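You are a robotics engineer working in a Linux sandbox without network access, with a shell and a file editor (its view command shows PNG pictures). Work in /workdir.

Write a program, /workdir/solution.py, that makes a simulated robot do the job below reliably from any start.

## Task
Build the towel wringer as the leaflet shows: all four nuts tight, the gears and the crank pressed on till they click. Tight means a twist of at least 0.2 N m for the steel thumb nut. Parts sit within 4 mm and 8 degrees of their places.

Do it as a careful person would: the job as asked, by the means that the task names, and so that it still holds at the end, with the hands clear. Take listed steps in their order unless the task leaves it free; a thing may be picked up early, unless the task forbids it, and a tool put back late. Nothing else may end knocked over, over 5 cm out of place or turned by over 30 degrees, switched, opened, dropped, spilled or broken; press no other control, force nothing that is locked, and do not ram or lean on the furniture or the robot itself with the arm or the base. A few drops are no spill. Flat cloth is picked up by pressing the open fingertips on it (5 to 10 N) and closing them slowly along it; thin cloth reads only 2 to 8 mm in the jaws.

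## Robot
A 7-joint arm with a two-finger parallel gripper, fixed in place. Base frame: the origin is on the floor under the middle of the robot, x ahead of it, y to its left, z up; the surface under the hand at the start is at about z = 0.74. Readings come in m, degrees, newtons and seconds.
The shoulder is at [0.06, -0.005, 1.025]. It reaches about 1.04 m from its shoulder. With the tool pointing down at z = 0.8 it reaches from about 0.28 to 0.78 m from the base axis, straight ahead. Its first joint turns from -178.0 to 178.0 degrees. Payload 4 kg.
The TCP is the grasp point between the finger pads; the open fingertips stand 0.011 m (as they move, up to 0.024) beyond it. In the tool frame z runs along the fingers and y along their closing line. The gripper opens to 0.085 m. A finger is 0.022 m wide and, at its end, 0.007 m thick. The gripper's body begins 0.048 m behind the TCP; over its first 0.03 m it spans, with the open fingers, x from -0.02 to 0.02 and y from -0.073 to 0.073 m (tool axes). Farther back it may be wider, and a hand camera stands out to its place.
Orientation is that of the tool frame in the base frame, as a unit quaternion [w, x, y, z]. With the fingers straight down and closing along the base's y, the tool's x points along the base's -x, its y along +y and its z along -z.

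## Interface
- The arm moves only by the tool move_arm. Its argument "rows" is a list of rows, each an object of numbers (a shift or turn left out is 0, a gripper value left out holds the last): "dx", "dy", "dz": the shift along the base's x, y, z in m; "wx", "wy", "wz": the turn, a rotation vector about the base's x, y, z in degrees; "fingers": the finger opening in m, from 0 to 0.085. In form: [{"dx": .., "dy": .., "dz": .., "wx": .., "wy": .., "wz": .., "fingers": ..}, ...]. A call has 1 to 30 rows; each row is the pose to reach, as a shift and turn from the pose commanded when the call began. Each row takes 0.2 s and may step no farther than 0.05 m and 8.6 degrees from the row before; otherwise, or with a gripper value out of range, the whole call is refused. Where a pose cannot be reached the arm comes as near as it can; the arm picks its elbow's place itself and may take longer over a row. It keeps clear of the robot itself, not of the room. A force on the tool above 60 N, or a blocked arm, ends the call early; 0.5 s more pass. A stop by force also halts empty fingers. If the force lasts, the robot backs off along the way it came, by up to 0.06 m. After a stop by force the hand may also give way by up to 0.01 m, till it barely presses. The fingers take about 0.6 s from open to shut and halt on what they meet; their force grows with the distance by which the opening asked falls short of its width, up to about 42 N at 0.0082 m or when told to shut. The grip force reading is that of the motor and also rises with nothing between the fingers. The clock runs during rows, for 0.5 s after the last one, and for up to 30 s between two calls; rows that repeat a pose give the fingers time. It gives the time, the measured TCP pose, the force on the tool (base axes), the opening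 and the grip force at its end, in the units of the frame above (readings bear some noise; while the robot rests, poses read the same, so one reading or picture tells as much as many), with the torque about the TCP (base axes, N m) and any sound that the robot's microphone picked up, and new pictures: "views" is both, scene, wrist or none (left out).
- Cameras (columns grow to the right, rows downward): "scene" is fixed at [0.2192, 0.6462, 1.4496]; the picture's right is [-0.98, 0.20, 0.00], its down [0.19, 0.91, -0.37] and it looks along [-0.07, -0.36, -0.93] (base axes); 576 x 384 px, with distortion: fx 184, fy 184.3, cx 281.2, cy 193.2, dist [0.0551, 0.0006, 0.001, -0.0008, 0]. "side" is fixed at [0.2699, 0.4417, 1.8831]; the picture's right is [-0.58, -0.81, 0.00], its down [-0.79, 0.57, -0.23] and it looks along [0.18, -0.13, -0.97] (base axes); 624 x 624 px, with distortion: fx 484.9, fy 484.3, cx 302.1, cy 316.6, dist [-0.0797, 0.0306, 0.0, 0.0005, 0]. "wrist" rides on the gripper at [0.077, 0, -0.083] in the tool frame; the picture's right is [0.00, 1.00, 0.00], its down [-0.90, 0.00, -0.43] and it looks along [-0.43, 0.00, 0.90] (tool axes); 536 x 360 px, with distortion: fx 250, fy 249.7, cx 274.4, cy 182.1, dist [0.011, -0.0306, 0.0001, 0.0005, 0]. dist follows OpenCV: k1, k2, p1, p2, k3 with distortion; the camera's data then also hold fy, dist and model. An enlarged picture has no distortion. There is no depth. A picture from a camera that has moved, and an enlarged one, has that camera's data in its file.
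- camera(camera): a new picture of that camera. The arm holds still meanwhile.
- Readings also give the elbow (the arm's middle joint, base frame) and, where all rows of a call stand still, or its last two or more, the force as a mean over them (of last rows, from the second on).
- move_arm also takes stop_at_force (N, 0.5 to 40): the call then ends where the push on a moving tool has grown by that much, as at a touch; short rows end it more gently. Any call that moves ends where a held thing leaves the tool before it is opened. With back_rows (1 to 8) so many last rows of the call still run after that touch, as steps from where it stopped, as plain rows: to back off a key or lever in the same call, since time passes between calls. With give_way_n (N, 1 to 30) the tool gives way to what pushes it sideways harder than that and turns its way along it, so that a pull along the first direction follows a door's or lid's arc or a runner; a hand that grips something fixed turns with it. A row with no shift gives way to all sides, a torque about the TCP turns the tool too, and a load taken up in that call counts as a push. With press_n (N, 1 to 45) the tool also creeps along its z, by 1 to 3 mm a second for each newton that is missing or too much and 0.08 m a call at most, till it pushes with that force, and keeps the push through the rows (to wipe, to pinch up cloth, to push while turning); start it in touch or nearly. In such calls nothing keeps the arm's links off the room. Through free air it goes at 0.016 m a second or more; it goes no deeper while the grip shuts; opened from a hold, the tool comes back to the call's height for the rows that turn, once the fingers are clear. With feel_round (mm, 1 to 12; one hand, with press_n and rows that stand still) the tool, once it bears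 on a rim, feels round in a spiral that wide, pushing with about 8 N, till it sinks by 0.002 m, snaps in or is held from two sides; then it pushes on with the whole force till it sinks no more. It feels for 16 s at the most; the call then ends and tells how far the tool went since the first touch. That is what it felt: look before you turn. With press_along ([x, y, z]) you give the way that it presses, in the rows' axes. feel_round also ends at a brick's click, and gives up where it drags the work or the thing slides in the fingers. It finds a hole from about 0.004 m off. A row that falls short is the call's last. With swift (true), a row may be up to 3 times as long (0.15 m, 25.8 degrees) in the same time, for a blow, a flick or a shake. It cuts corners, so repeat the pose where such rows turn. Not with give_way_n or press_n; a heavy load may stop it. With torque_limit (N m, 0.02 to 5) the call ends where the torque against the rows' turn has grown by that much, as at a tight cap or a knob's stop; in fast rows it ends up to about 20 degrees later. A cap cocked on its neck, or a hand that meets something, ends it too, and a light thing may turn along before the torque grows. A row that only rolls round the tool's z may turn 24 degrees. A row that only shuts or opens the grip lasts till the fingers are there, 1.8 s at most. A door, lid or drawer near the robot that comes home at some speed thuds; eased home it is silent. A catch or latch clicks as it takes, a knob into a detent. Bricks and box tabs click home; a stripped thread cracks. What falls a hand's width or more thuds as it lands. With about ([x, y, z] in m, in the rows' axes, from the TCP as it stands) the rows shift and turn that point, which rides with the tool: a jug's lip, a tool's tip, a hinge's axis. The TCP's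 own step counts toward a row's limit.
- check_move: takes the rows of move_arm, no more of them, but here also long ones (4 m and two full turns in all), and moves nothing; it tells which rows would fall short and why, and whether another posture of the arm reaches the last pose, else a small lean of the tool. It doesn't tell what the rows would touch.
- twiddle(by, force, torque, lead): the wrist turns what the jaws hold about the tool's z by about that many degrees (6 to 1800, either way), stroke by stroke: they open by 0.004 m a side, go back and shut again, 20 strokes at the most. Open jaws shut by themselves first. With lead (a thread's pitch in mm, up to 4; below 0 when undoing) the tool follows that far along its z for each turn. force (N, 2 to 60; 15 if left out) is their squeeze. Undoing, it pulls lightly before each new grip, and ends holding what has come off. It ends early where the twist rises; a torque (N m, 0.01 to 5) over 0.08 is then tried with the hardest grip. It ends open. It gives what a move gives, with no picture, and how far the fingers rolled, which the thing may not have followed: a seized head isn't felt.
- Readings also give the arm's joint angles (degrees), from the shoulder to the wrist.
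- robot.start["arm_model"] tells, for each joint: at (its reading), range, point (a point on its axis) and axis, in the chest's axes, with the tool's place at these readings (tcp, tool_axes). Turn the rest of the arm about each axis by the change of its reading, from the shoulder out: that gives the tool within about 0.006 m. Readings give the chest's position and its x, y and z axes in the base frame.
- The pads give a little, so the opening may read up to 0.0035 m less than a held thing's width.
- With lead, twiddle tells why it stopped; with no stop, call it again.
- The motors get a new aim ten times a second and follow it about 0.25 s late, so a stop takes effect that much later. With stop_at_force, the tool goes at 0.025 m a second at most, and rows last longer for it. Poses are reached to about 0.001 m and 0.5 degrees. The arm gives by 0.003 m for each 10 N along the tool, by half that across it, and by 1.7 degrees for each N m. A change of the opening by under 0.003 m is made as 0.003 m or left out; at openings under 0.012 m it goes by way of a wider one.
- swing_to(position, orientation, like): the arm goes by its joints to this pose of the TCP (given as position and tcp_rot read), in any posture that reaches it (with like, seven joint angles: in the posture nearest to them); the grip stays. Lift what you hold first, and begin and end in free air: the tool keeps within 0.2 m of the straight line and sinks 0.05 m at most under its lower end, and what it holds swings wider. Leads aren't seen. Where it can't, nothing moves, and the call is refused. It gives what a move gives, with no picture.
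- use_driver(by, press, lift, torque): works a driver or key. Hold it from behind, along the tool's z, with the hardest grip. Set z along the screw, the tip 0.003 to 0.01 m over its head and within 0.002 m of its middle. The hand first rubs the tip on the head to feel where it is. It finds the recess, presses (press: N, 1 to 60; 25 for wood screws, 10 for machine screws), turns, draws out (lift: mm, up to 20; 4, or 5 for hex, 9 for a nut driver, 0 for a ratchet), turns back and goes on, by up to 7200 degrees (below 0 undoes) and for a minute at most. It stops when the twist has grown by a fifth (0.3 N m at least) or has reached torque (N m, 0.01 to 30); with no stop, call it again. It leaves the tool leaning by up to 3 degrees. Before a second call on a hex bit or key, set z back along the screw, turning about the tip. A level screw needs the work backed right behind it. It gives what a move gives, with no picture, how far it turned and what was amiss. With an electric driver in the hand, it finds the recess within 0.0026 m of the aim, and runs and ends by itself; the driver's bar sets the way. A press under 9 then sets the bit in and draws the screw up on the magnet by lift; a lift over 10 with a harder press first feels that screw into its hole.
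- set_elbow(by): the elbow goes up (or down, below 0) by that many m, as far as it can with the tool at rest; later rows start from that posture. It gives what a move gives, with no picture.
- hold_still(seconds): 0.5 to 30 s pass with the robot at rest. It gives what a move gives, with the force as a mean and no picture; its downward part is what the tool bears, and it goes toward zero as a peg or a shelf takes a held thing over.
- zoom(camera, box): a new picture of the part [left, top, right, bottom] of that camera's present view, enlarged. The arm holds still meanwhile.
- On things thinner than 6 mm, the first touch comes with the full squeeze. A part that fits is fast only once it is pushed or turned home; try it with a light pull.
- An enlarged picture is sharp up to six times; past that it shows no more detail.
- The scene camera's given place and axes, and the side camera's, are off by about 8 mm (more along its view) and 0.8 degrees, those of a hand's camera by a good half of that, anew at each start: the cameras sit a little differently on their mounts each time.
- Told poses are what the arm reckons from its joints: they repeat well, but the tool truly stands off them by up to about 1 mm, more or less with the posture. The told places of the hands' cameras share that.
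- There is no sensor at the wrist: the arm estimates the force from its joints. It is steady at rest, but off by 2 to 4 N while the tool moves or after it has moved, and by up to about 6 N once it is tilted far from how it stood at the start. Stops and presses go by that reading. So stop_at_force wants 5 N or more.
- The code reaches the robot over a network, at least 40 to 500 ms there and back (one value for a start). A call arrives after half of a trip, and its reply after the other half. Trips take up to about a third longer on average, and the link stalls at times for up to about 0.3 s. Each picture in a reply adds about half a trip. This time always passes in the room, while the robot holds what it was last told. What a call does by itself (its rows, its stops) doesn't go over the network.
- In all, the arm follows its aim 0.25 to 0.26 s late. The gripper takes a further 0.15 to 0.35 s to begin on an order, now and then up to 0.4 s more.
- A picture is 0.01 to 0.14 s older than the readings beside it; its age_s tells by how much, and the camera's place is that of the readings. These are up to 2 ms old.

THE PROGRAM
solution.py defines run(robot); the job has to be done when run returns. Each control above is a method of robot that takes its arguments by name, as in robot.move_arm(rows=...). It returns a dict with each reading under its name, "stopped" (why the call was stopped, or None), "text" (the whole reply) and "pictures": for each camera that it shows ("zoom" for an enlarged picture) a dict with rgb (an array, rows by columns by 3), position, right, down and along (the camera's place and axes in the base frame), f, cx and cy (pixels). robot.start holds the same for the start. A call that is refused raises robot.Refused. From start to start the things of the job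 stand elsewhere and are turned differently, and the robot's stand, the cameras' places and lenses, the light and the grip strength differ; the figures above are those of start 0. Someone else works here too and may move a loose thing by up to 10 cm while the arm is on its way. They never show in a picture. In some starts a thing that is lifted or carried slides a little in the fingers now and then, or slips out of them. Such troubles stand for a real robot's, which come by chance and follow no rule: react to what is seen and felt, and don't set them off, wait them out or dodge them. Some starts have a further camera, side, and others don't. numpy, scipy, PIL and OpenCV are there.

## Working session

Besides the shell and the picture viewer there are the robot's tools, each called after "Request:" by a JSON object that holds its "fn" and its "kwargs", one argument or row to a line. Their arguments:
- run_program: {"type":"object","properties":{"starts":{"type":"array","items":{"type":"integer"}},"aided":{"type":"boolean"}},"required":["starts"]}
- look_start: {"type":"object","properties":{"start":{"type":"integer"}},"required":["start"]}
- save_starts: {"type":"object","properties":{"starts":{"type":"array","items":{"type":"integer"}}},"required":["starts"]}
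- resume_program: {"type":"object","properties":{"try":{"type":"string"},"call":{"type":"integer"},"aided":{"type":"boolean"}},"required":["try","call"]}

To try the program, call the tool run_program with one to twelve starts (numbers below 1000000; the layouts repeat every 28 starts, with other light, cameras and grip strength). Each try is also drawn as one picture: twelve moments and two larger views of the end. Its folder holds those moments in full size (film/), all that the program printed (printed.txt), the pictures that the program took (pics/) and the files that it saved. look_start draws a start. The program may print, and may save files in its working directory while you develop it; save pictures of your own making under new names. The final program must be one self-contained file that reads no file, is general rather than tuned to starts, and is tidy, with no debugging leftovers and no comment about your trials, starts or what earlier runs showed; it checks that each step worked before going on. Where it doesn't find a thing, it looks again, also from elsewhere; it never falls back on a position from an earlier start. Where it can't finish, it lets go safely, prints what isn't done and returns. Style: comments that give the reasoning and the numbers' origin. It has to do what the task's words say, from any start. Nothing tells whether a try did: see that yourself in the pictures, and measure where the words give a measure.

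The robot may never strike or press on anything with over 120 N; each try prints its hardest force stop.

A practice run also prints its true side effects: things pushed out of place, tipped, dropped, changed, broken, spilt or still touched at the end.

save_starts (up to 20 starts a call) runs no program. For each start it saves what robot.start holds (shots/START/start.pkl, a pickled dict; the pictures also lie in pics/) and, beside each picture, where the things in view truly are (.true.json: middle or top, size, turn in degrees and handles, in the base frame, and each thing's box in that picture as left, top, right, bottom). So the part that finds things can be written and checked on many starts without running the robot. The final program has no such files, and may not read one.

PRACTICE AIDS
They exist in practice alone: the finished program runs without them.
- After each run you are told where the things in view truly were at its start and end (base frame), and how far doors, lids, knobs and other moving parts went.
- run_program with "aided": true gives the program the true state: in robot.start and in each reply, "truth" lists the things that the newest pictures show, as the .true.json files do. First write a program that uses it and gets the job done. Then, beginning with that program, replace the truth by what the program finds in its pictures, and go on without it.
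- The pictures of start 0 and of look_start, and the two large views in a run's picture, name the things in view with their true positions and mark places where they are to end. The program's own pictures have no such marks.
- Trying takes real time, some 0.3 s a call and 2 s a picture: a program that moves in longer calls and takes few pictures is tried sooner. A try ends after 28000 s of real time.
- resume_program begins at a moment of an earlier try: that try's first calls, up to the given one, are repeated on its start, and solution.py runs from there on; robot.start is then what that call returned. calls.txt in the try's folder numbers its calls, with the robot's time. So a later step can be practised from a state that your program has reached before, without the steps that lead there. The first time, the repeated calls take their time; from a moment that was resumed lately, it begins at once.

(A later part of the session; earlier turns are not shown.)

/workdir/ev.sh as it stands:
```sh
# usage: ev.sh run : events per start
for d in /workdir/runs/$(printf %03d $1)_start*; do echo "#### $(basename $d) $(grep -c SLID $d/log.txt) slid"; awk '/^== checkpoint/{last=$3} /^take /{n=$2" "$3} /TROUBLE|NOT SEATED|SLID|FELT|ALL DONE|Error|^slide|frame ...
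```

```bash
cd /workdir && ls && wc -l src/*.py && sh ev.sh 31 | head -150
```

```text
ba.py
base0.py
body.py
cal.py
d1.txt
d2.txt
dev.py
devhead.py
dry
dry.py
dry.sh
ed.py
ev.sh
fitframe.py
fitparts.py
holds.py
lay.py
lg.sh
log.txt
ls_truth.py
m.jpg
m1.jpg
m56_1.npy
m56_2.npy
mk.sh
mont.py
pics
pk.py
rbody.py
res.py
runs
shots
solution.py
src
start0
t.py
top.py
top0.jpg
top1.jpg
topv.py
   184 src/a_geom.py
   258 src/b_view.py
   232 src/c_parts.py
   191 src/d_arm.py
   106 src/e_scene.py
   294 src/f_grasp.py
   256 src/g_look.py
   158 src/h_work.py
   400 src/i_build.py
  2079 total
#### 031_start25 0 slid
  180 >survey (drip pan) FELT to -0.4
  437 >s4 (feed board) frame again [-0.28 0.37 0. ] [ 0. 0. -0.09] 0.583321322952502
  725 >s10 (bridge 0.6) FELT to 10.6
  730 >s10 (bridge 0.6) FELT to -1.2
  764 >s11 (thumb nut) frame again [-0.28 3.6 -0. ] [-0. 0. -0.08] 0.5755955778876554
  1103 >s15 (gear 1.9) FELT to 0.0
  1135 >s16 (gear 2.5) #723 swing_to REFUSED
  1152 >s16 (gear 2.5) FELT to -0.0
  1187 >s17 (crank 5.4) #754 swing_to REFUSED
  1220 >s17 (crank 1.8) #776 swing_to REFUSED
  1253 >s18 (crank 1.8) ALL DONE
#### 031_start3 0 slid
  180 >survey (drip pan) FELT to -2.1
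  187 >s0 (drip pan) slide [-72.48 96.46 0.05] [ -0. 0.01 -20. ] []
  202 >s0 (drip pan) #119 move_arm LEFT THE TOOL
  209 >s0 (drip pan) frame again [ 34.02 -21.37 0. ] [-0. 0. 0.37] 0.5914854054426232
  210 >s0 (drip pan) slide [-55.99 85.65 0. ] [ -0. -0. -20.] []
  221 >s0 (drip pan) #133 move_arm LEFT THE TOOL
  228 >s0 (drip pan) frame again [ 32.53 -19.46 0. ] [0. 0. 0.09] 0.585876873854167
  229 >s0 (drip pan) slide [-21.79 64.98 0. ] [ -0. 0. -20.] []
  240 >s0 (drip pan) #147 move_arm LEFT THE TOOL
  247 >s0 (drip pan) frame again [ 31. -21.29 0. ] [0. 0. 0.5] 0.5872885532690194
  248 >s0 (drip pan) slide [-4.6 54.68 0. ] [ -0. 0. -20.] []
  267 >s0 (drip pan) frame again [ 6.9 -6.41 0. ] [ 0. 0. -0.09] 0.6123995657036326
  528 >s4 (feed board) #324 swing_to REFUSED
  580 >s5 (upper roller) #357 swing_to REFUSED
  632 >s6 (pressure saddle) TROUBLE it was no longer where it had been seen
  1224 >s15 (gear 2.2) #792 swing_to REFUSED
  1244 >s15 (gear 2.2) FELT to 1.6
  1294 >s16 (gear 2.3) FELT to 0.0
  1391 >s17 (crank 2.1) #894 swing_to REFUSED
  1425 >s18 (crank 2.1) ALL DONE
#### 031_start30 1 slid
  221 >s0 (drip pan) slide [-7.79 -8.24 0. ] [ 0. -0. 5.] []
  244 >s0 (drip pan) frame again [-1.46 -1.73 0. ] [ 0. 0. -1.38] 0.5200449078959518
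  331 >s1 (bearing block) FELT to 8.2
  529 >s5 (upper roller) FELT to 14.4
  630 >s7 (pressure saddle) FELT to -8.4
  711 >s9 (spring 1.0) hold [ 0.3 -0.1 0.1] [ 0. 0.2 -0. ] 0.53 [-0.1 0. 2. ] [ -0. -11. -0.] 0.61 SLID
  737 >s9 (spring 1.0) FELT to 2.6
  742 >s9 (spring 1.0) FELT to -5.5
  751 >s10 (bridge 1.1) TROUBLE there is no free way
  753 >s10 (bridge 1.1) TROUBLE there is no free way
  755 >s10 (bridge 1.1) TROUBLE there is no free way
  757 >s10 (bridge 1.1) TROUBLE there is no free way
  759 >s10 (bridge 1.1) TROUBLE there is no free way
  761 >s10 (bridge 1.1) TROUBLE there is no free way
#### 031_start33 1 slid
  221 > () missing ['pressure saddle']
  241 >survey (drip pan) hold [ 0.2 -0.2 -0.1] [0.2 0.1 0.1] 0.37 [ 0.5 -0.7 2.3] [0.5 0.5 0.2] 0.45 SLID
  268 >s0 (drip pan) slide [-21.35 -7.58 0.01] [ 0. -0. 10.] []
  291 >s0 (drip pan) frame again [-0.6 -0.96 0. ] [0. 0. 0.06] 0.5762716441859889
  719 >s7 (pressure saddle) TROUBLE it is nowhere to be seen
  820 >s7 (pressure saddle) TROUBLE it is nowhere to be seen
  918 >s7 (pressure saddle) TROUBLE it is nowhere to be seen
  1016 >s7 (pressure saddle) TROUBLE it was no longer where it had been seen
  1151 >s7 (pressure saddle) TROUBLE it was no longer where it had been seen
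  1152 >s7 (pressure saddle) TROUBLE the hand can't get a fitting grip on it
#### 031_start43 0 slid
  248 > () missing ['crank', 'gear', 'spring', 'pressure saddle', 'thumb nut']
  250 >survey () TROUBLE the hand can't get a fitting grip on it
  251 >survey () TROUBLE the hand can't get a fitting grip on it
  252 >survey () TROUBLE the hand can't get a fitting grip on it
  253 >survey () TROUBLE the hand can't get a fitting grip on it
  254 >survey () TROUBLE the hand can't get a fitting grip on it
  255 >survey () TROUBLE the hand can't get a fitting grip on it
#### 031_start45 2 slid
  167 >survey (drip pan) #96 swing_to REFUSED
  632 >s9 (spring 0.9) hold [ 0.1 -0.1 0. ] [-0. -0.3 0. ] 0.49 [-0.1 -0.1 1.6] [ 0.1 -11.2 0. ] 0.65 SLID
  651 >s9 (spring 0.9) FELT to -2.3
  891 >s13 (thumb nut) #555 swing_to LEFT THE TOOL THUD
  892 >s13 (thumb nut) TROUBLE a LEFT THE TOOL
  1009 >s14 (thumb nut) hold [-0.2 0.2 0. ] [ 0.1 -0.2 0. ] 0.35 [-0.7 -0.2 5.1] [ -0. -28.1 -0. ] 0.52 SLID
  1029 >s14 (thumb nut) FELT to 5.1
  1122 >s15 (gear 2.4) FELT to 0.7
  1206 >s17 (crank 7.0) #773 swing_to REFUSED
  1240 >s17 (crank 1.8) #796 swing_to REFUSED
  1272 >s18 (crank 1.8) ALL DONE
```

```bash
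cd /workdir && cat src/a_geom.py src/b_view.py
```

```text
import copy
import itertools
from collections import namedtuple
from functools import cached_property, lru_cache
from operator import itemgetter

import cv2
import numpy as np
from scipy.spatial import ConvexHull
from scipy.spatial.transform import Rotation

# ---------------------------------------------------------------------------------------------
# Geometry. Lengths are in mm, angles in degrees, poses are 4 x 4 matrices.
# ---------------------------------------------------------------------------------------------

X, Y, Z = np.eye(3)
inv = np.linalg.inv
norm = np.linalg.norm
first = itemgetter(0)


def unit(v):
    return v / np.maximum(norm(v, axis=-1, keepdims=True), 1e-12)


def shift(x=0.0, y=0.0, z=0.0):
    pose = np.eye(4)
    pose[:3, 3] = x, y, z
    return pose


def turn(rotvec, about=(0, 0, 0)):
    pose = np.eye(4)
    pose[:3, :3] = cv2.Rodrigues(np.radians(np.asarray(rotvec, float)))[0]
    pose[:3, 3] = about - pose[:3, :3] @ about
    return pose


def rotvec_of(pose):
    return Rotation.from_matrix(pose[:3, :3]).as_rotvec(degrees=True)


def apply(pose, points):
    return np.asarray(points, float) @ pose[:3, :3].T + pose[:3, 3]


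def from_axes(x, y, z, origin):
    u, _, vt = np.linalg.svd(np.column_stack([x, y, z]))
    pose = shift(*origin)
    pose[:3, :3] = u @ vt
    return pose


def heading(v):
    return np.degrees(np.arctan2(v[1], v[0]))


def levelled(pose):
    """The pose that stands level at z = 0 under this one."""
    return shift(*pose[:2, 3]) @ turn(heading(pose[:, 0]) * Z)


def wrap(angle, period=360):
    return (angle + period / 2) % period - period / 2


def angle_between(a, b):
    return np.degrees(np.arccos(np.clip(unit(a) @ unit(b), -1, 1)))


def across(v):
    """Two unit vectors at right angles to v (or to each row of v) and to each other."""
    a = unit(np.cross(v, np.eye(3)[np.argmin(np.abs(v), axis=-1)]))
    return a, np.cross(unit(v), a)


class Box:
    """A cuboid between the given x, y and z limits."""

    def __init__(self, xs, ys, zs):
        self.low, self.high = np.sort(np.array([xs, ys, zs], float)).T
        self.planes = np.column_stack([np.r_[np.eye(3), -np.eye(3)], np.r_[self.high, -self.low]])
        self.corners = np.array(list(itertools.product(*zip(self.low, self.high))))

    def edges(self, step):
        for a, b in itertools.combinations(self.corners, 2):
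            if np.count_nonzero(a != b) == 1:
                yield line(a, b, step)

    def limbs(self, eye, step):
        return []


class Rod:
    """A cylinder or cut cone from point a to point b."""

    def __init__(self, a, b, radius, end_radius=None):
        self.a, self.b = np.array(a, float), np.array(b, float)
        self.ra, self.rb = radius, radius if end_radius is None else end_radius
        self.axis = unit(self.b - self.a)
        self.slope = (self.ra - self.rb) / norm(self.b - self.a)
        # For hiding and touching it counts as the inscribed twelve-sided prism.
        out = ring((0, 0, 0), self.axis, 1, np.inf)[0]
        sides = unit(out + self.slope * self.axis)
        reach = np.sum(sides * (self.a + out * self.ra * np.cos(np.pi / 12)), axis=1)
        self.planes = np.r_[np.column_stack([sides, reach]),
                            [np.r_[self.axis, self.axis @ self.b]],
                            [np.r_[-self.axis, -self.axis @ self.a]]]
        self.corners = np.r_[self.a + out * self.ra, self.b + out * self.rb]

    def edges(self, step):
        return [ring(self.a, self.axis, self.ra, step), ring(self.b, self.axis, self.rb, step)]

    def limbs(self, eye, step):
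        """The two lines along which the sight from eye grazes the mantle."""
        along = (eye - self.a) @ self.axis
        side = eye - self.a - along * self.axis
        cos = (self.ra - self.slope * along) / max(norm(side), 1e-6)
        if abs(cos) > 0.95:
            return []
        outs = [cos * unit(side) + sign * np.sqrt(1 - cos ** 2) * np.cross(self.axis, unit(side))
                for sign in (1, -1)]
        return [line(self.a + out * self.ra, self.b + out * self.rb, step) for out in outs]


def line(a, b, step):
    """Points about step apart on a straight edge, and its direction at each."""
    count = max(1, round(norm(b - a) / step))
    return a + np.outer((np.arange(count) + 0.5) / count, b - a), np.tile(unit(b - a), (count, 1))


def ring(centre, axis, radius, step):
    """Points about step apart on a circle (twelve at least), and its direction at each."""
    u, v = across(np.asarray(axis, float))
    angles = np.linspace(0, 2 * np.pi, max(12, round(2 * np.pi * radius / step)), endpoint=False)
    out = np.outer(np.cos(angles), u) + np.outer(np.sin(angles), v)
    return centre + radius * out, np.cross(axis, out)


class Shape:
    """A rigid thing: a union of convex solids, and the rims (centre, axis, radius) of its holes."""

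    def __init__(self, solids, rims=(), step=2.0):
        self.solids, self.step = solids, step
        self.corners = np.vstack([s.corners for s in solids])
        self.centre = (self.corners.min(0) + self.corners.max(0)) / 2
        self.half = self.corners.max(0) - self.centre
        self.radius = norm(self.corners - self.centre, axis=1).max()
        self.planes = np.vstack([s.planes for s in solids])
        self.first_plane = np.cumsum([0] + [len(s.planes) for s in solids[:-1]])
        points, tangents = map(np.vstack, zip(*[e for s in solids for e in s.edges(step)]))
        # Where half of a small circle round an edge is solid, it is only a seam in a flat face;
        # where all of it is, the edge is buried.
        u, v = across(tangents)
        solid = sum(self.distance(points + 0.2 * (np.cos(a) * u + np.sin(a) * v)) < 0
                    for a in (np.arange(8) + 0.5) * np.pi / 4)
        real = (solid != 4) & (solid != 8)
        pieces = [(points[real], tangents[real])] + [ring(*rim, step / 2) for rim in rims]
        self.points, self.tangents = map(np.vstack, zip(*pieces))
        self.feelers = np.vstack([self.corners, points[real][::max(1, int(4 / step))]])

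    def distance(self, points):
        """A lower bound on each point's distance from the shape; below 0 inside."""
        heights = points @ self.planes[:, :3].T - self.planes[:, 3]
        return np.maximum.reduceat(heights, self.first_plane, axis=1).min(axis=1)

    def hides(self, eye, points, grow=-0.1):
        """Which of the sight lines from eye to the points pass through the (grown) shape."""
        sights = unit(points - eye)
        if norm(np.cross(sights, self.centre - eye), axis=1).min() > self.radius + 2 * grow:
            return np.zeros(len(points), bool)
        room = self.planes[:, 3] + grow - self.planes[:, :3] @ eye
        rate = (points - eye) @ self.planes[:, :3].T
        cut = room / np.where(np.abs(rate) < 1e-9, 1e-9, rate)
        enter = np.maximum.reduceat(np.where(rate <= -1e-9, cut, 0), self.first_plane, axis=1)
        leave = np.minimum.reduceat(np.where(rate > -1e-9, cut, 1), self.first_plane, axis=1)
        return (np.maximum(enter, 0) < np.minimum(leave, 1)).any(axis=1)

    def outline(self, eye):
        """The edge points and their directions that show from eye, all in the shape's axes."""
        limbs = [limb for s in self.solids for limb in s.limbs(eye, self.step)]
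        points, tangents = map(np.vstack, zip((self.points, self.tangents), *limbs))
        shown = ~self.hides(eye, points)
        return points[shown], tangents[shown]


# ---------------------------------------------------------------------------------------------
# Pictures, and fitting shapes to their edges.
# ---------------------------------------------------------------------------------------------

# Each material's log(red / green) and log(blue / green), less those of the grey table, and the
# spread about that. Taken against the table, they hold in light of any colour.
HUES = {"green": (-0.35, -0.13, 0.09), "blue": (-0.14, 0.30, 0.09), "wood": (0.17, -0.32, 0.09),
        "brass": (0.32, -0.80, 0.25), "red": (0.75, -0.05, 0.17), "brown": (0.45, -0.30, 0.13),
        "grey": (-0.01, 0.04, 0.13)}


class View:
    """A picture without distortion, and its camera.

    mount corrects the told place of the camera, in its own axes; white is the table's colour.
    """

    def __init__(self, picture, mount, white):
        self.rgb, self.white = np.ascontiguousarray(picture["rgb"], np.uint8), white
        self.size = np.array(self.rgb.shape[1::-1])
        self.told = from_axes(picture["right"], picture["down"], picture["along"],
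                              1000 * np.asarray(picture["position"]))
        self.pose = self.told @ mount
        self.focal = np.array([picture["f"], picture.get("fy", picture["f"])])
        # The told centre counts from the corner of the first pixel, arrays from its middle.
        self.middle = np.array([picture["cx"], picture["cy"]]) - 0.5
        if np.any(picture.get("dist", 0)):
            lens = np.vstack([np.column_stack([np.diag(self.focal), self.middle]), Z])
            maps = cv2.initUndistortRectifyMap(lens, np.array(picture["dist"], float), None, lens,
                                               self.rgb.shape[1::-1], cv2.CV_32FC1)
            self.rgb = cv2.remap(self.rgb, *maps, cv2.INTER_CUBIC, borderMode=cv2.BORDER_REPLICATE)
        self.hand = []          # (shape, pose) of the fingers and of what they hold
        self.blockers = []      # (shape, pose) of whatever else may hide things
        self.paints = {}

    @property
    def eye(self):
        return self.pose[:3, 3]

    @cached_property
    def halved(self):
        """This view at half the size, in which large things are found sooner."""
        (f, fy), (cx, cy) = self.focal / 2, (self.middle + 0.5) / 2
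        picture = dict(zip(("right", "down", "along"), self.pose[:3].T), f=f, fy=fy, cx=cx, cy=cy,
                       rgb=cv2.resize(self.rgb, None, fx=0.5, fy=0.5, interpolation=cv2.INTER_AREA),
                       position=self.eye / 1000)
        return View(picture, np.eye(4), self.white)

    @cached_property
    def tones(self):
        """Brightness and two colour differences; the root evens out edges in light and shade."""
        mix = np.float32([[1 / 3, 1 / 3, 1 / 3], [0.8, -0.8, 0], [0.4, 0.4, -0.8]])
        return 22 * np.sqrt(cv2.GaussianBlur(self.rgb.astype(np.float32), (0, 0), 0.8) + 10) @ mix.T

    @cached_property
    def grain(self):
        """The edge strength that the camera's noise alone gives."""
        rows = self.tones[::12]
        return 0.75 * np.median(norm(rows[:, 2:] - rows[:, :-2], axis=2))

    @cached_property
    def edge_maps(self):
        """For normals at 0, 22.5, ... degrees: how clear (0-1) an edge lies within a pixel."""
        down, right = np.gradient(self.tones, axis=(0, 1))
        slopes = [norm(np.float32(np.cos(a)) * right + np.float32(np.sin(a)) * down, axis=2)
                  for a in np.arange(8) * np.pi / 8]
        maps = []
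        for k, slope in enumerate(slopes):
            crest = (slope / (cv2.dilate(slope, np.ones((3, 3))) + 1e-6)) ** 3
            strength = np.maximum(slope - 1.5 * slopes[k - 4] - self.grain, 0)
            maps.append(cv2.dilate(crest * strength / (strength + 1.5), np.ones((3, 3))))
        return np.stack(maps)

    def paint(self, name):
        """How much (0-1) each pixel looks like a material."""
        if name not in self.paints:
            rgb = np.log(cv2.GaussianBlur(self.rgb / self.white, (0, 0), 0.7) + 0.02)
            *hue, spread = HUES.get(name, HUES["grey"])
            seen = rgb[..., ::2] - rgb[..., 1:2]
            depth = np.clip(seen @ hue / np.dot(hue, hue), 0.7, 1.6)    # paler in glare
            like = np.exp(-0.5 * (norm(seen - depth[..., None] * hue, axis=2) / spread) ** 3)
            if name == "print":
                like = np.clip(cv2.blur(self.edge_maps.max(0), (31, 31)) * 3 - 0.3, 0, 1)
            elif name not in HUES:
                # Colourless things differ from the table round them in brightness alone.
                span = self.focal[0] * (0.05 if name == "hole" else 0.6)
                small = cv2.resize(self.rgb, None, fx=min(1, 25 / span), fy=min(1, 25 / span),
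                                   interpolation=cv2.INTER_AREA)
                around = cv2.resize(cv2.medianBlur(small, int(min(span, 25)) | 1), tuple(self.size))
                bright = np.mean(rgb - np.log(around / self.white + 0.02), axis=2)
                like = {"white": like * np.clip(bright / 0.15, 0, 1),
                        "black": np.sqrt(like) * np.clip(-bright / 0.25 - 1, 0, 1),
                        "hole": np.clip(-bright / 0.25 - 0.2, 0, 1)}[name]
            self.paints[name] = like.astype(np.float32)
        return self.paints[name]

    def project(self, points):
        local = (np.asarray(points, float) - self.eye) @ self.pose[:3, :3]
        return self.middle + self.focal * local[..., :2] / np.maximum(local[..., 2:], 1.0)

    def on_level(self, pixels, height):
        xy = (np.reshape(pixels, (-1, 2)) - self.middle) / self.focal
        rays = np.column_stack([xy, np.ones(len(xy))]) @ self.pose[:3, :3].T
        return self.eye + rays * ((height - self.eye[2]) / np.minimum(rays[:, 2:], -1e-3))

    def scale(self, point):
        """Pixels per mm at a point."""
        return self.focal[0] / max((point - self.eye) @ self.pose[:3, 2], 50)

    def covers(self, pixels, margin=0):
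        return np.all((pixels >= margin) & (pixels <= self.size - 1 - margin), axis=-1)

    def sees(self, points, margin=4):
        """Which points are in the picture and not behind a blocker."""
        seen = self.covers(self.project(points), margin)
        for shape, pose in self.hand + self.blockers:
            if seen.any():
                back = inv(pose)
                seen[seen] = ~shape.hides(apply(back, self.eye), apply(back, points[seen]), 1.0)
        return seen

    def silhouette(self, bodies):
        """A mask of the pixels that show any of the (shape, pose) bodies."""
        mask = np.zeros(self.rgb.shape[:2], np.uint8)
        for shape, pose in bodies:
            for solid in shape.solids:
                corners = self.project(apply(pose, solid.corners)).clip(-2e4, 2e4)
                cv2.fillConvexPoly(mask, cv2.convexHull(corners.round().astype(np.int32)), 1)
        return cv2.dilate(mask, np.ones((3, 3))) > 0

    def trace(self, shape, pose):
        """The shape's edge points that show here: in the room, as pixels, and their normals."""
        points, tangents = shape.outline(apply(inv(pose), self.eye))
        points, tangents = apply(pose, points), tangents @ pose[:3, :3].T
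        end_on = np.abs(np.sum(tangents * unit(points - self.eye), axis=1)) > 0.97
        points, tangents = points[~end_on], tangents[~end_on]
        pixels = self.project(points)
        return points, pixels, unit(self.project(points + tangents) - pixels)[:, ::-1] * (1, -1)

    def find_edges(self, pixels, normals, reach):
        """The offsets of the three best edges along each normal, and how clear each is (0-1)."""
        steps = np.arange(-reach - 2, reach + 3)[None, :, None]
        profile = 0
        for side in (-1.5, 0, 1.5):
            at = (pixels + side * normals[:, ::-1] * (1, -1))[:, None] + steps * normals[:, None]
            profile = profile + cv2.remap(self.tones, at.astype(np.float32), None,
                                          cv2.INTER_LINEAR, borderMode=cv2.BORDER_REPLICATE)
        strength = norm(profile[:, 2:] - profile[:, :-2], axis=2) / 6
        left, mid, right = strength[:, :-2], strength[:, 1:-1], strength[:, 2:]
        peaks = np.where((mid >= left) & (mid > right), np.maximum(mid - self.grain, 0), 0)
        offsets = np.arange(-reach, reach + 1) + np.clip(
            0.5 * (right - left) / np.maximum(2 * mid - left - right, 1e-6), -0.5, 0.5)
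        best = np.argsort(-peaks, axis=1)[:, :3]
        peaks = np.take_along_axis(peaks, best, 1)
        clear = peaks / (peaks + 1.5) * np.sqrt(peaks / np.maximum(peaks[:, :1], 1e-6))
        return np.take_along_axis(offsets, best, 1), clear


class Match:
    """The edges that a view shows within reach (mm) of a shape's outline."""

    def __init__(self, view, shape, pose, reach):
        points, pixels, normals = view.trace(shape, pose)
        seen = view.sees(points)
        self.view, self.points, self.shown = view, points[seen], seen.mean()
        if seen.any():
            self.slopes = np.column_stack([
                np.sum((view.project(self.points + 0.1 * axis) - pixels[seen]) * normals[seen], 1)
                for axis in (X, Y, Z)]) * 10
            self.reach = max(2.5, reach * view.scale(self.points.mean(0)))
            self.offsets, self.clear = view.find_edges(pixels[seen], normals[seen],
                                                       int(np.ceil(self.reach)))

    def rates(self, basis):
        """How many pixels each point moves for a mm along, or a degree about, the basis' axes."""
        slopes = self.slopes @ basis[:3, :3]
        return np.hstack([slopes, np.radians(np.cross(apply(inv(basis), self.points), slopes))])

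    def pull(self, moved, width):
        """Where the edges draw points that have moved so far, and with what weight.

        Edges beyond about width * reach count as other things'. Neighbouring points share their
        errors, so a whole outline is weighed like 40 points.
        """
        spread = width * self.reach
        near = self.clear * np.exp(-0.5 * ((self.offsets - moved[:, None]) / spread) ** 2) + 1e-9
        total = near.sum(1)
        weight = total / (total + 0.5) / spread ** 2 * 40 / (len(total) + 40)
        return (near * self.offsets).sum(1) / total, weight

    def support(self):
        """For each point, how clear (0-1) an edge lies on it."""
        return np.max(self.clear * np.exp(-0.5 * (self.offsets / (0.35 * self.reach)) ** 2), axis=1)


def matches_of(views, shape, pose, reach):
    found = [Match(view, shape, pose, reach) for view in views]
    return [match for match in found if len(match.points)]


def settle(matches, rates, doubt, so_far):
    """The step of some unknowns that lays the outlines on the edges; doubt is their prior."""
    step = np.zeros(len(doubt))
    for width in (0.7, 0.5, 0.4, 0.3, 0.3, 0.25):
        normal, right = np.diag(1 / np.square(doubt)), -so_far / np.square(doubt)
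        for match, rate in zip(matches, rates):
            goal, weight = match.pull(rate @ step, width)
            normal += rate.T @ (rate * weight[:, None])
            right += rate.T @ (goal * weight)
        step = np.linalg.solve(normal, right)
    return step


def motion(step):
    return shift(*step[:3]) @ turn(step[3:])


def fit(views, shape, pose, doubt, reaches, basis=None):
    """Refine a pose on the views' edges; also gives the share of its outline that they bear out.

    doubt tells by how much it may be off, along and about the axes of basis (by default the
    room's axes at its middle); reaches tells how far edges are sought in each round.
    """
    basis = shift(*apply(pose, shape.centre)) if basis is None else basis
    local, moved = inv(basis) @ pose, np.zeros(6)
    for reach in reaches:
        matches = matches_of(views, shape, pose, reach)
        here = basis @ shift(*moved[:3])
        moved = moved + settle(matches, [m.rates(here) for m in matches], doubt, moved)
        pose = basis @ motion(moved) @ local
    support = [m.support() for m in matches_of(views, shape, pose, 1.2)]
    return pose, sum(s.sum() for s in support) / (sum(len(s) for s in support) + 10)


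def calibrate(views, shape, pose, pads, pad_views):
    """The camera's mount, and the pose of a thing that stands level, from views all round it.

    Those fix the mount's turn well and its shift less well. The shift counts against the fingers,
    so (view, tool pose) pairs that show their pads are given the greater weight.
    """
    # The mount is said to be off by about 5 mm (more along the view) and 0.5 degrees.
    doubt = np.array([6, 6, 12, 0.6, 0.6, 0.6, 20, 20, 0.3, 0.01, 0.01, 5])
    start, moved = pose, np.zeros(12)
    for reach in (16, 12, 8, 6, 4, 3, 2, 1.5, 1, 1, 1):
        matches = matches_of(views, shape, pose, reach)
        rates = [np.hstack([-m.rates(m.view.pose), m.rates(start @ shift(*moved[6:9]))])
                 for m in matches]
        for view, tool in pad_views if reach <= 4 else ():
            for match in 4 * matches_of([view], pads, tool, reach / 2):
                matches.append(match)
                rates.append(np.pad(-match.rates(view.pose), ((0, 0), (0, 6))))
        moved = moved + settle(matches, rates, doubt, moved)
        mount, pose = motion(moved[:6]), start @ motion(moved[6:])
        for view in views + [view for view, _ in pad_views]:
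            view.pose = view.told @ mount
    return mount, pose
```

```bash
cd /workdir && cat src/c_parts.py
```

```text
# ---------------------------------------------------------------------------------------------
# The kit. Sizes were measured by fitting these shapes to enlarged pictures from several sides.
# ---------------------------------------------------------------------------------------------

SIDES = (1, -1)
CORNERS = tuple(itertools.product(SIDES, SIDES))


def slab(half_x, half_y, bottom, top):
    return Box((-half_x, half_x), (-half_y, half_y), (bottom, top))


def mirrored(xs, ys, zs):
    """A box and those of its mirror images in x and y that differ from it."""
    spans = {(tuple(sorted(s * np.array(xs))), tuple(sorted(t * np.array(ys)))) for s, t in CORNERS}
    return [Box(x, y, zs) for x, y in sorted(spans)]


def lathe(*profile, at=(0, 0)):
    """A turned piece with the given (z, radius) profile."""
    return [Rod((*at, a[0]), (*at, b[0]), a[1], b[1])
            for a, b in zip(profile, profile[1:]) if a[0] != b[0]]


def holes(places, radius, *heights):
    return [((*place, z), Z, radius) for place in places for z in heights]


class Kind:
    """What is known of one kind of thing.

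    body maps materials to the solids by which it is sought; the first one leads the search.
    details are further solids. period is the turn about its z that leaves it unchanged (0 if it
    is round). It is laid out turned by laid, with its lowest point raised over the table; tipped
    lists the other turns in which it can come to rest.
    """

    def __init__(self, name, count, body, details=(), rims=(), period=180, step=1.5,
                 laid=(0 * Z,), raised=0, tipped=(), skin=None):
        self.name, self.count, self.period = name, count, period
        solids = [solid for group in body.values() for solid in group]
        self.shape = Shape(solids + list(details), rims, step)
        self.rough = Shape(solids, rims, self.shape.radius / 7)
        self.skin = skin or {name: self.inside(group) for name, group in body.items()}
        self.anchor = np.mean(next(iter(self.skin.values())), axis=0)
        self.laid = [self.resting(turn(rotvec), raised) for rotvec in laid]
        self.rests = [self.resting(turn(rotvec), 0) for rotvec in (*laid, *tipped)]

    @staticmethod
    def inside(solids):
        shape = Shape(solids, step=100)
        points = np.random.default_rng(0).uniform(shape.corners.min(0), shape.corners.max(0),
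                                                  (1500, 3))
        return points[shape.distance(points) < -0.5][:30]

    def resting(self, pose, height):
        return shift(z=height - apply(pose, self.shape.corners)[:, 2].min()) @ pose


UPRIGHT_X, STUD_Y, PEG_Y = 100, 28, 66.1
STUDS = [(s * UPRIGHT_X, t * STUD_Y) for s, t in CORNERS]
PEGS = [(s * UPRIGHT_X, t * PEG_Y) for s, t in CORNERS]

FRAME = Kind(
    "frame", 1, step=4,
    body={"green": [slab(125, 70, 0, 11), *mirrored((92.2, 107.8), (-35.6, 35.6), (1, 64.3)),
                    *mirrored((92.2, 107.8), (12.8, 35.6), (64.3, 152.5)),
                    *mirrored((92.2, 107.8), (35.6, 84.7), (84, 94.3))]},
    details=[*mirrored((82.8, 85.6), (-32, 32), (1, 14.3)),
             *mirrored((24.6, 82.8), (29.2, 32), (1, 14.3)),
             *[rod for at in STUDS for rod in
               lathe((152.5, 6), (180, 6), (180, 2.9), (200.5, 2.9), (202, 2), at=at)],
             *[rod for at in PEGS for rod in lathe((94.3, 2.8), (106, 2.8), (108, 1.6), at=at)]])
PAN = Kind(
    "drip pan", 1, step=2, tipped=(180 * X, 90 * X),
    body={"grey": [slab(76, 23, 0, 1.6), *mirrored((-76, 76), (25, 27), (1.6, 21)),
                   *mirrored((78, 80), (-23, 23), (1.6, 21))]})
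BLOCK = Kind(
    "bearing block", 2, step=1, tipped=(90 * X, 90 * Y, 180 * X),
    body={"brass": [slab(11.35, 11.85, 0, 11.7), *mirrored((-11.35, 11.35), (6.7, 11.85), (11.7, 26)),
                    *mirrored((8.7, 11.35), (11.85, 16.9), (0, 26))]})
LOWER_ROLLER = Kind(
    "lower roller", 1, period=0, step=2, laid=(90 * Y,), raised=5.6,
    body={"white": lathe((-86, 22), (86, 22))},
    details=[*lathe((-113.5, 5.9), (-88, 5.9), (-88, 20), (-86, 22)),
             *lathe((86, 22), (88, 20), (88, 5.9), (113.5, 5.9), (113.5, 5), (127.5, 5),
                    (127.5, 4), (142.5, 4), (143.5, 3))])
UPPER_ROLLER = Kind(
    "upper roller", 1, period=0, step=2, laid=(90 * Y,), raised=5.6,
    body={"blue": lathe((-86, 22), (86, 22))},
    details=[*[rod for s in SIDES for rod in lathe(*[(s * z, r) for z, r in (
                 (86, 22), (88, 20), (88, 15), (90.3, 15), (90.3, 11.7), (109, 11.7), (109, 5.9),
                 (113.5, 5.9))])],
             *lathe((113.5, 5), (123.5, 5), (124.5, 4))])
BOARD = Kind(
    "feed board", 2, step=2, raised=18, body={"wood": [slab(113, 22, 0, 8)]},
    rims=holes([(s * UPRIGHT_X, 0) for s in SIDES], 3.8, 0, 8))
SADDLE = Kind(
    "pressure saddle", 2, step=1, tipped=(90 * X, 90 * Y, 143 * X, 128 * Y, 180 * X),
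    body={"white": [slab(11.4, 11.9, 4.7, 13.8), *mirrored((8.7, 11.4), (11.9, 16.9), (4.7, 13.8)),
                    *lathe((13.8, 4.9), (22, 4.9))]},
    details=[*mirrored((-8.6, 8.6), (8, 11.8), (0, 4.7)), *lathe((22, 4.9), (24, 3.5))])
SPRING = Kind(
    "spring", 2, period=0, step=1, raised=1, tipped=(90 * Y,),
    body={"red": lathe((1, 8.7), (25, 8.7))}, rims=holes([(0, 0)], 5.4, 1, 25))
BRIDGE = Kind(
    "bridge", 1, step=2, raised=18, rims=holes(STUDS, 3.9, 0, 8),
    body={"green": [slab(86.3, 16, 0, 8), *mirrored((86.3, 114), (-39.9, 39.9), (0, 8))]})
NUT = Kind(
    "thumb nut", 4, period=0, step=1, tipped=(90 * Y,),
    body={"grey": lathe((0, 12.5), (15, 12.35))}, rims=holes([(0, 0)], 3.3, 0, 15),
    skin={"hole": np.array([14 * Z]), "grey": ring(14 * Z, Z, 8, np.inf)[0]})
GEAR = Kind(
    "gear", 2, period=0, body={"black": lathe((0, 22.8), (10, 22.8))},
    rims=holes([(0, 0)], 5.3, 0, 10))
CRANK = Kind(
    "crank", 1, period=360, laid=(90 * X, -90 * X, 0 * X), rims=holes([(0, 0)], 4.1, 0, 16),
    body={"brown": lathe((13, 9), (45, 9.4), at=(61, 0)),
          "green": [*lathe((0, 11), (16, 11)), Box((8, 61), (-7, 7), (0, 7))]},
    details=[*lathe((0, 7), (7, 7), (7, 6), (13, 9), at=(61, 0)),
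             *lathe((45, 9.4), (56, 5.9), at=(61, 0))])

# The rollers look alike end for end but for these shaft ends, which take the gears.
SHAFT_ENDS = {LOWER_ROLLER: Shape(lathe((128, 4), (143, 4)), step=1),
              UPPER_ROLLER: Shape(lathe((120, 5), (124, 5)), step=1)}

# An A3 sheet that leans back by 30 degrees, ruled into three rows.
LEAFLET = Kind(
    "leaflet", 1, period=360, step=10, laid=(60 * X,),
    body={"print": [Box((-210, 210), (0, 297), (-1.5, 0)), Box((-203, 203), (8, 94), (0, 0.2)),
                    Box((-203, 203), (181, 267), (0, 0.2))]},
    skin={"print": np.array([(x, y, 0) for x in range(-175, 176, 25) for y in (25, 70)])})

# What stays on the table, in the axes of the thing that it bears.
FIXTURES = {
    LEAFLET: Shape([Box((-210, 210), (0, 297), (-120, -2))], step=10),
    BRIDGE: Shape([slab(60, 24, -18, -14), *mirrored((47, 60), (-24, 24), (-14, 0))], step=4),
    BOARD: Shape([slab(70, 38, -18, -15), *mirrored((57, 70), (-38, 38), (-14, 0))], step=4),
    **dict.fromkeys(SHAFT_ENDS, Shape([Box((14, 28), (-40, 40), (-68, 68))], step=4))}

# The large ones come first, as each find hides its pixels from the later searches.
KINDS = (FRAME, LEAFLET, BRIDGE, UPPER_ROLLER, LOWER_ROLLER, BOARD, CRANK, GEAR, BLOCK, SPRING,
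         PAN, SADDLE, NUT)

ON_TABLE = (5, 5, 0.01, 0.01, 0.01, 8)     # doubt about the pose of a thing that lies there


def scan(view, kind, rest):
    """Likely poses, with their scores, of a kind that lies as rest does."""
    blockers = view.hand + view.blockers
    view = view.halved if kind.shape.radius > 100 else view
    free = ~view.silhouette(blockers)
    anchor = apply(rest, kind.anchor)
    scale = view.scale(view.on_level(view.middle, anchor[2])[0])
    material, points = next(iter(kind.skin.items()))
    girth = max(0.3, 0.3 * scale * np.median(np.std(points, axis=0)))
    like = cv2.GaussianBlur(view.paint(material) * free, (0, 0), girth)
    if kind is FRAME:       # its middle may be covered by what is built in
        like = cv2.dilate(like, np.ones((int(90 * scale),) * 2))
    edgy = cv2.GaussianBlur(view.edge_maps.max(0) * free, (0, 0), 0.4 * scale * kind.shape.radius)
    stride = 2 if len(points) > 1 else 1
    spots = view.on_level(
        stride * np.argwhere(((like > 0.45) & (edgy > 0.08))[::stride, ::stride])[:, ::-1],
        anchor[2])
    out = norm((spots - SHOULDER)[:, :2], axis=1)
    spots = spots[(out > 245) & (out < 1150)]      # past the robot's own stand, and not too far
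    # What is hidden or outside the picture counts neither for nor much against a pose.
    layers = [np.where(free, layer, 0.2) for layer in view.edge_maps]
    layers += [np.where(free, view.paint(name), 0.3) for name in kind.skin]
    layers = np.pad(np.float32(layers), ((0, 0), (1, 1), (1, 1)), constant_values=0.25)
    period = kind.period if abs(rest[2, 2]) > 0.99 else 360 if kind.period else 180
    yaws = np.arange(0, max(period, 1), np.degrees(2.5 / (scale * kind.shape.radius)))
    found = []
    # Within a tile the outline is seen from much the same side.
    tiles = (spots[:, :2] // 150) @ (1, 100)
    for tile in (spots[tiles == key] for key in np.unique(tiles)):
        moves = np.float32((tile - tile.mean(0)) @ view.pose[:3, :3]).T[:, :, None]

        def gather(points, layer):
            x, y, z = moves + np.float32((points - view.eye) @ view.pose[:3, :3]).T[:, None]
            column, row = (
                (along / z * np.float32(focal) + np.float32(middle + 1.5)).clip(0, int(size) + 1)
                .astype(np.int32) for along, focal, middle, size
                in zip((x, y), view.focal, view.middle, view.size))
            return layers.take((np.int32(layer) * layers.shape[1] + row) * layers.shape[2]
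                               + column).mean(1)

        for yaw in yaws:
            pose = shift(*tile.mean(0)) @ turn(yaw * Z) @ shift(*-anchor) @ rest
            if kind is LEAFLET and abs(wrap(heading(pose[:, 1]) - heading(tile[0]))) > 50:
                continue        # it stands facing the reader
            points, _, normals = view.trace(kind.rough, pose)
            some = slice(None, None, len(points) // 70 + 1)
            score = gather(points[some], np.round(heading(normals[some].T) / 22.5) % 8)
            for layer, skin in enumerate(kind.skin.values(), 8):
                score *= gather(apply(pose, skin), layer) ** (1 / len(kind.skin))
            found += [(score[k], tile[k], yaw)
                      for k in np.argsort(-score)[:max(3, 200 // len(yaws))] if score[k] > 0.08]
    peaks = []
    for score, spot, yaw in sorted(found, key=first, reverse=True):
        if all(norm(spot - other) > 15 or abs(wrap(yaw - turned, period or 1)) > 40
               for _, other, turned in peaks):
            peaks.append((score, spot, yaw))
            if len(peaks) == kind.count + 3:
                break
    return [(score, shift(*spot) @ turn(yaw * Z) @ shift(*-anchor) @ rest)
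            for score, spot, yaw in peaks]


def likeness(views, kind, pose):
    """How well (0-1) the colours at a pose suit the kind."""
    shares = []
    for name, skin in kind.skin.items():
        values = []
        for view in views:
            points = apply(pose, skin)
            column, row = view.project(points[view.sees(points)]).round().astype(int).T
            values += list(view.paint(name)[row, column])
        shares.append(np.mean(values) if values else 0.3)
    return np.prod(shares) ** (1 / len(shares))


def candidates(views, kind, rests):
    """Poses of a kind that the views bear out together, the best first, with their scores."""
    found = []
    guesses = [guess for view in views for rest in rests for guess in scan(view, kind, rest)]
    for _, guess in sorted(guesses, key=first, reverse=True)[:6 + 6 * kind.count]:
        pose, support = fit(views, kind.shape, guess, ON_TABLE, (6, 4, 2))
        found.append((support * likeness(views, kind, pose), pose))
    return sorted(found, key=first, reverse=True)
```

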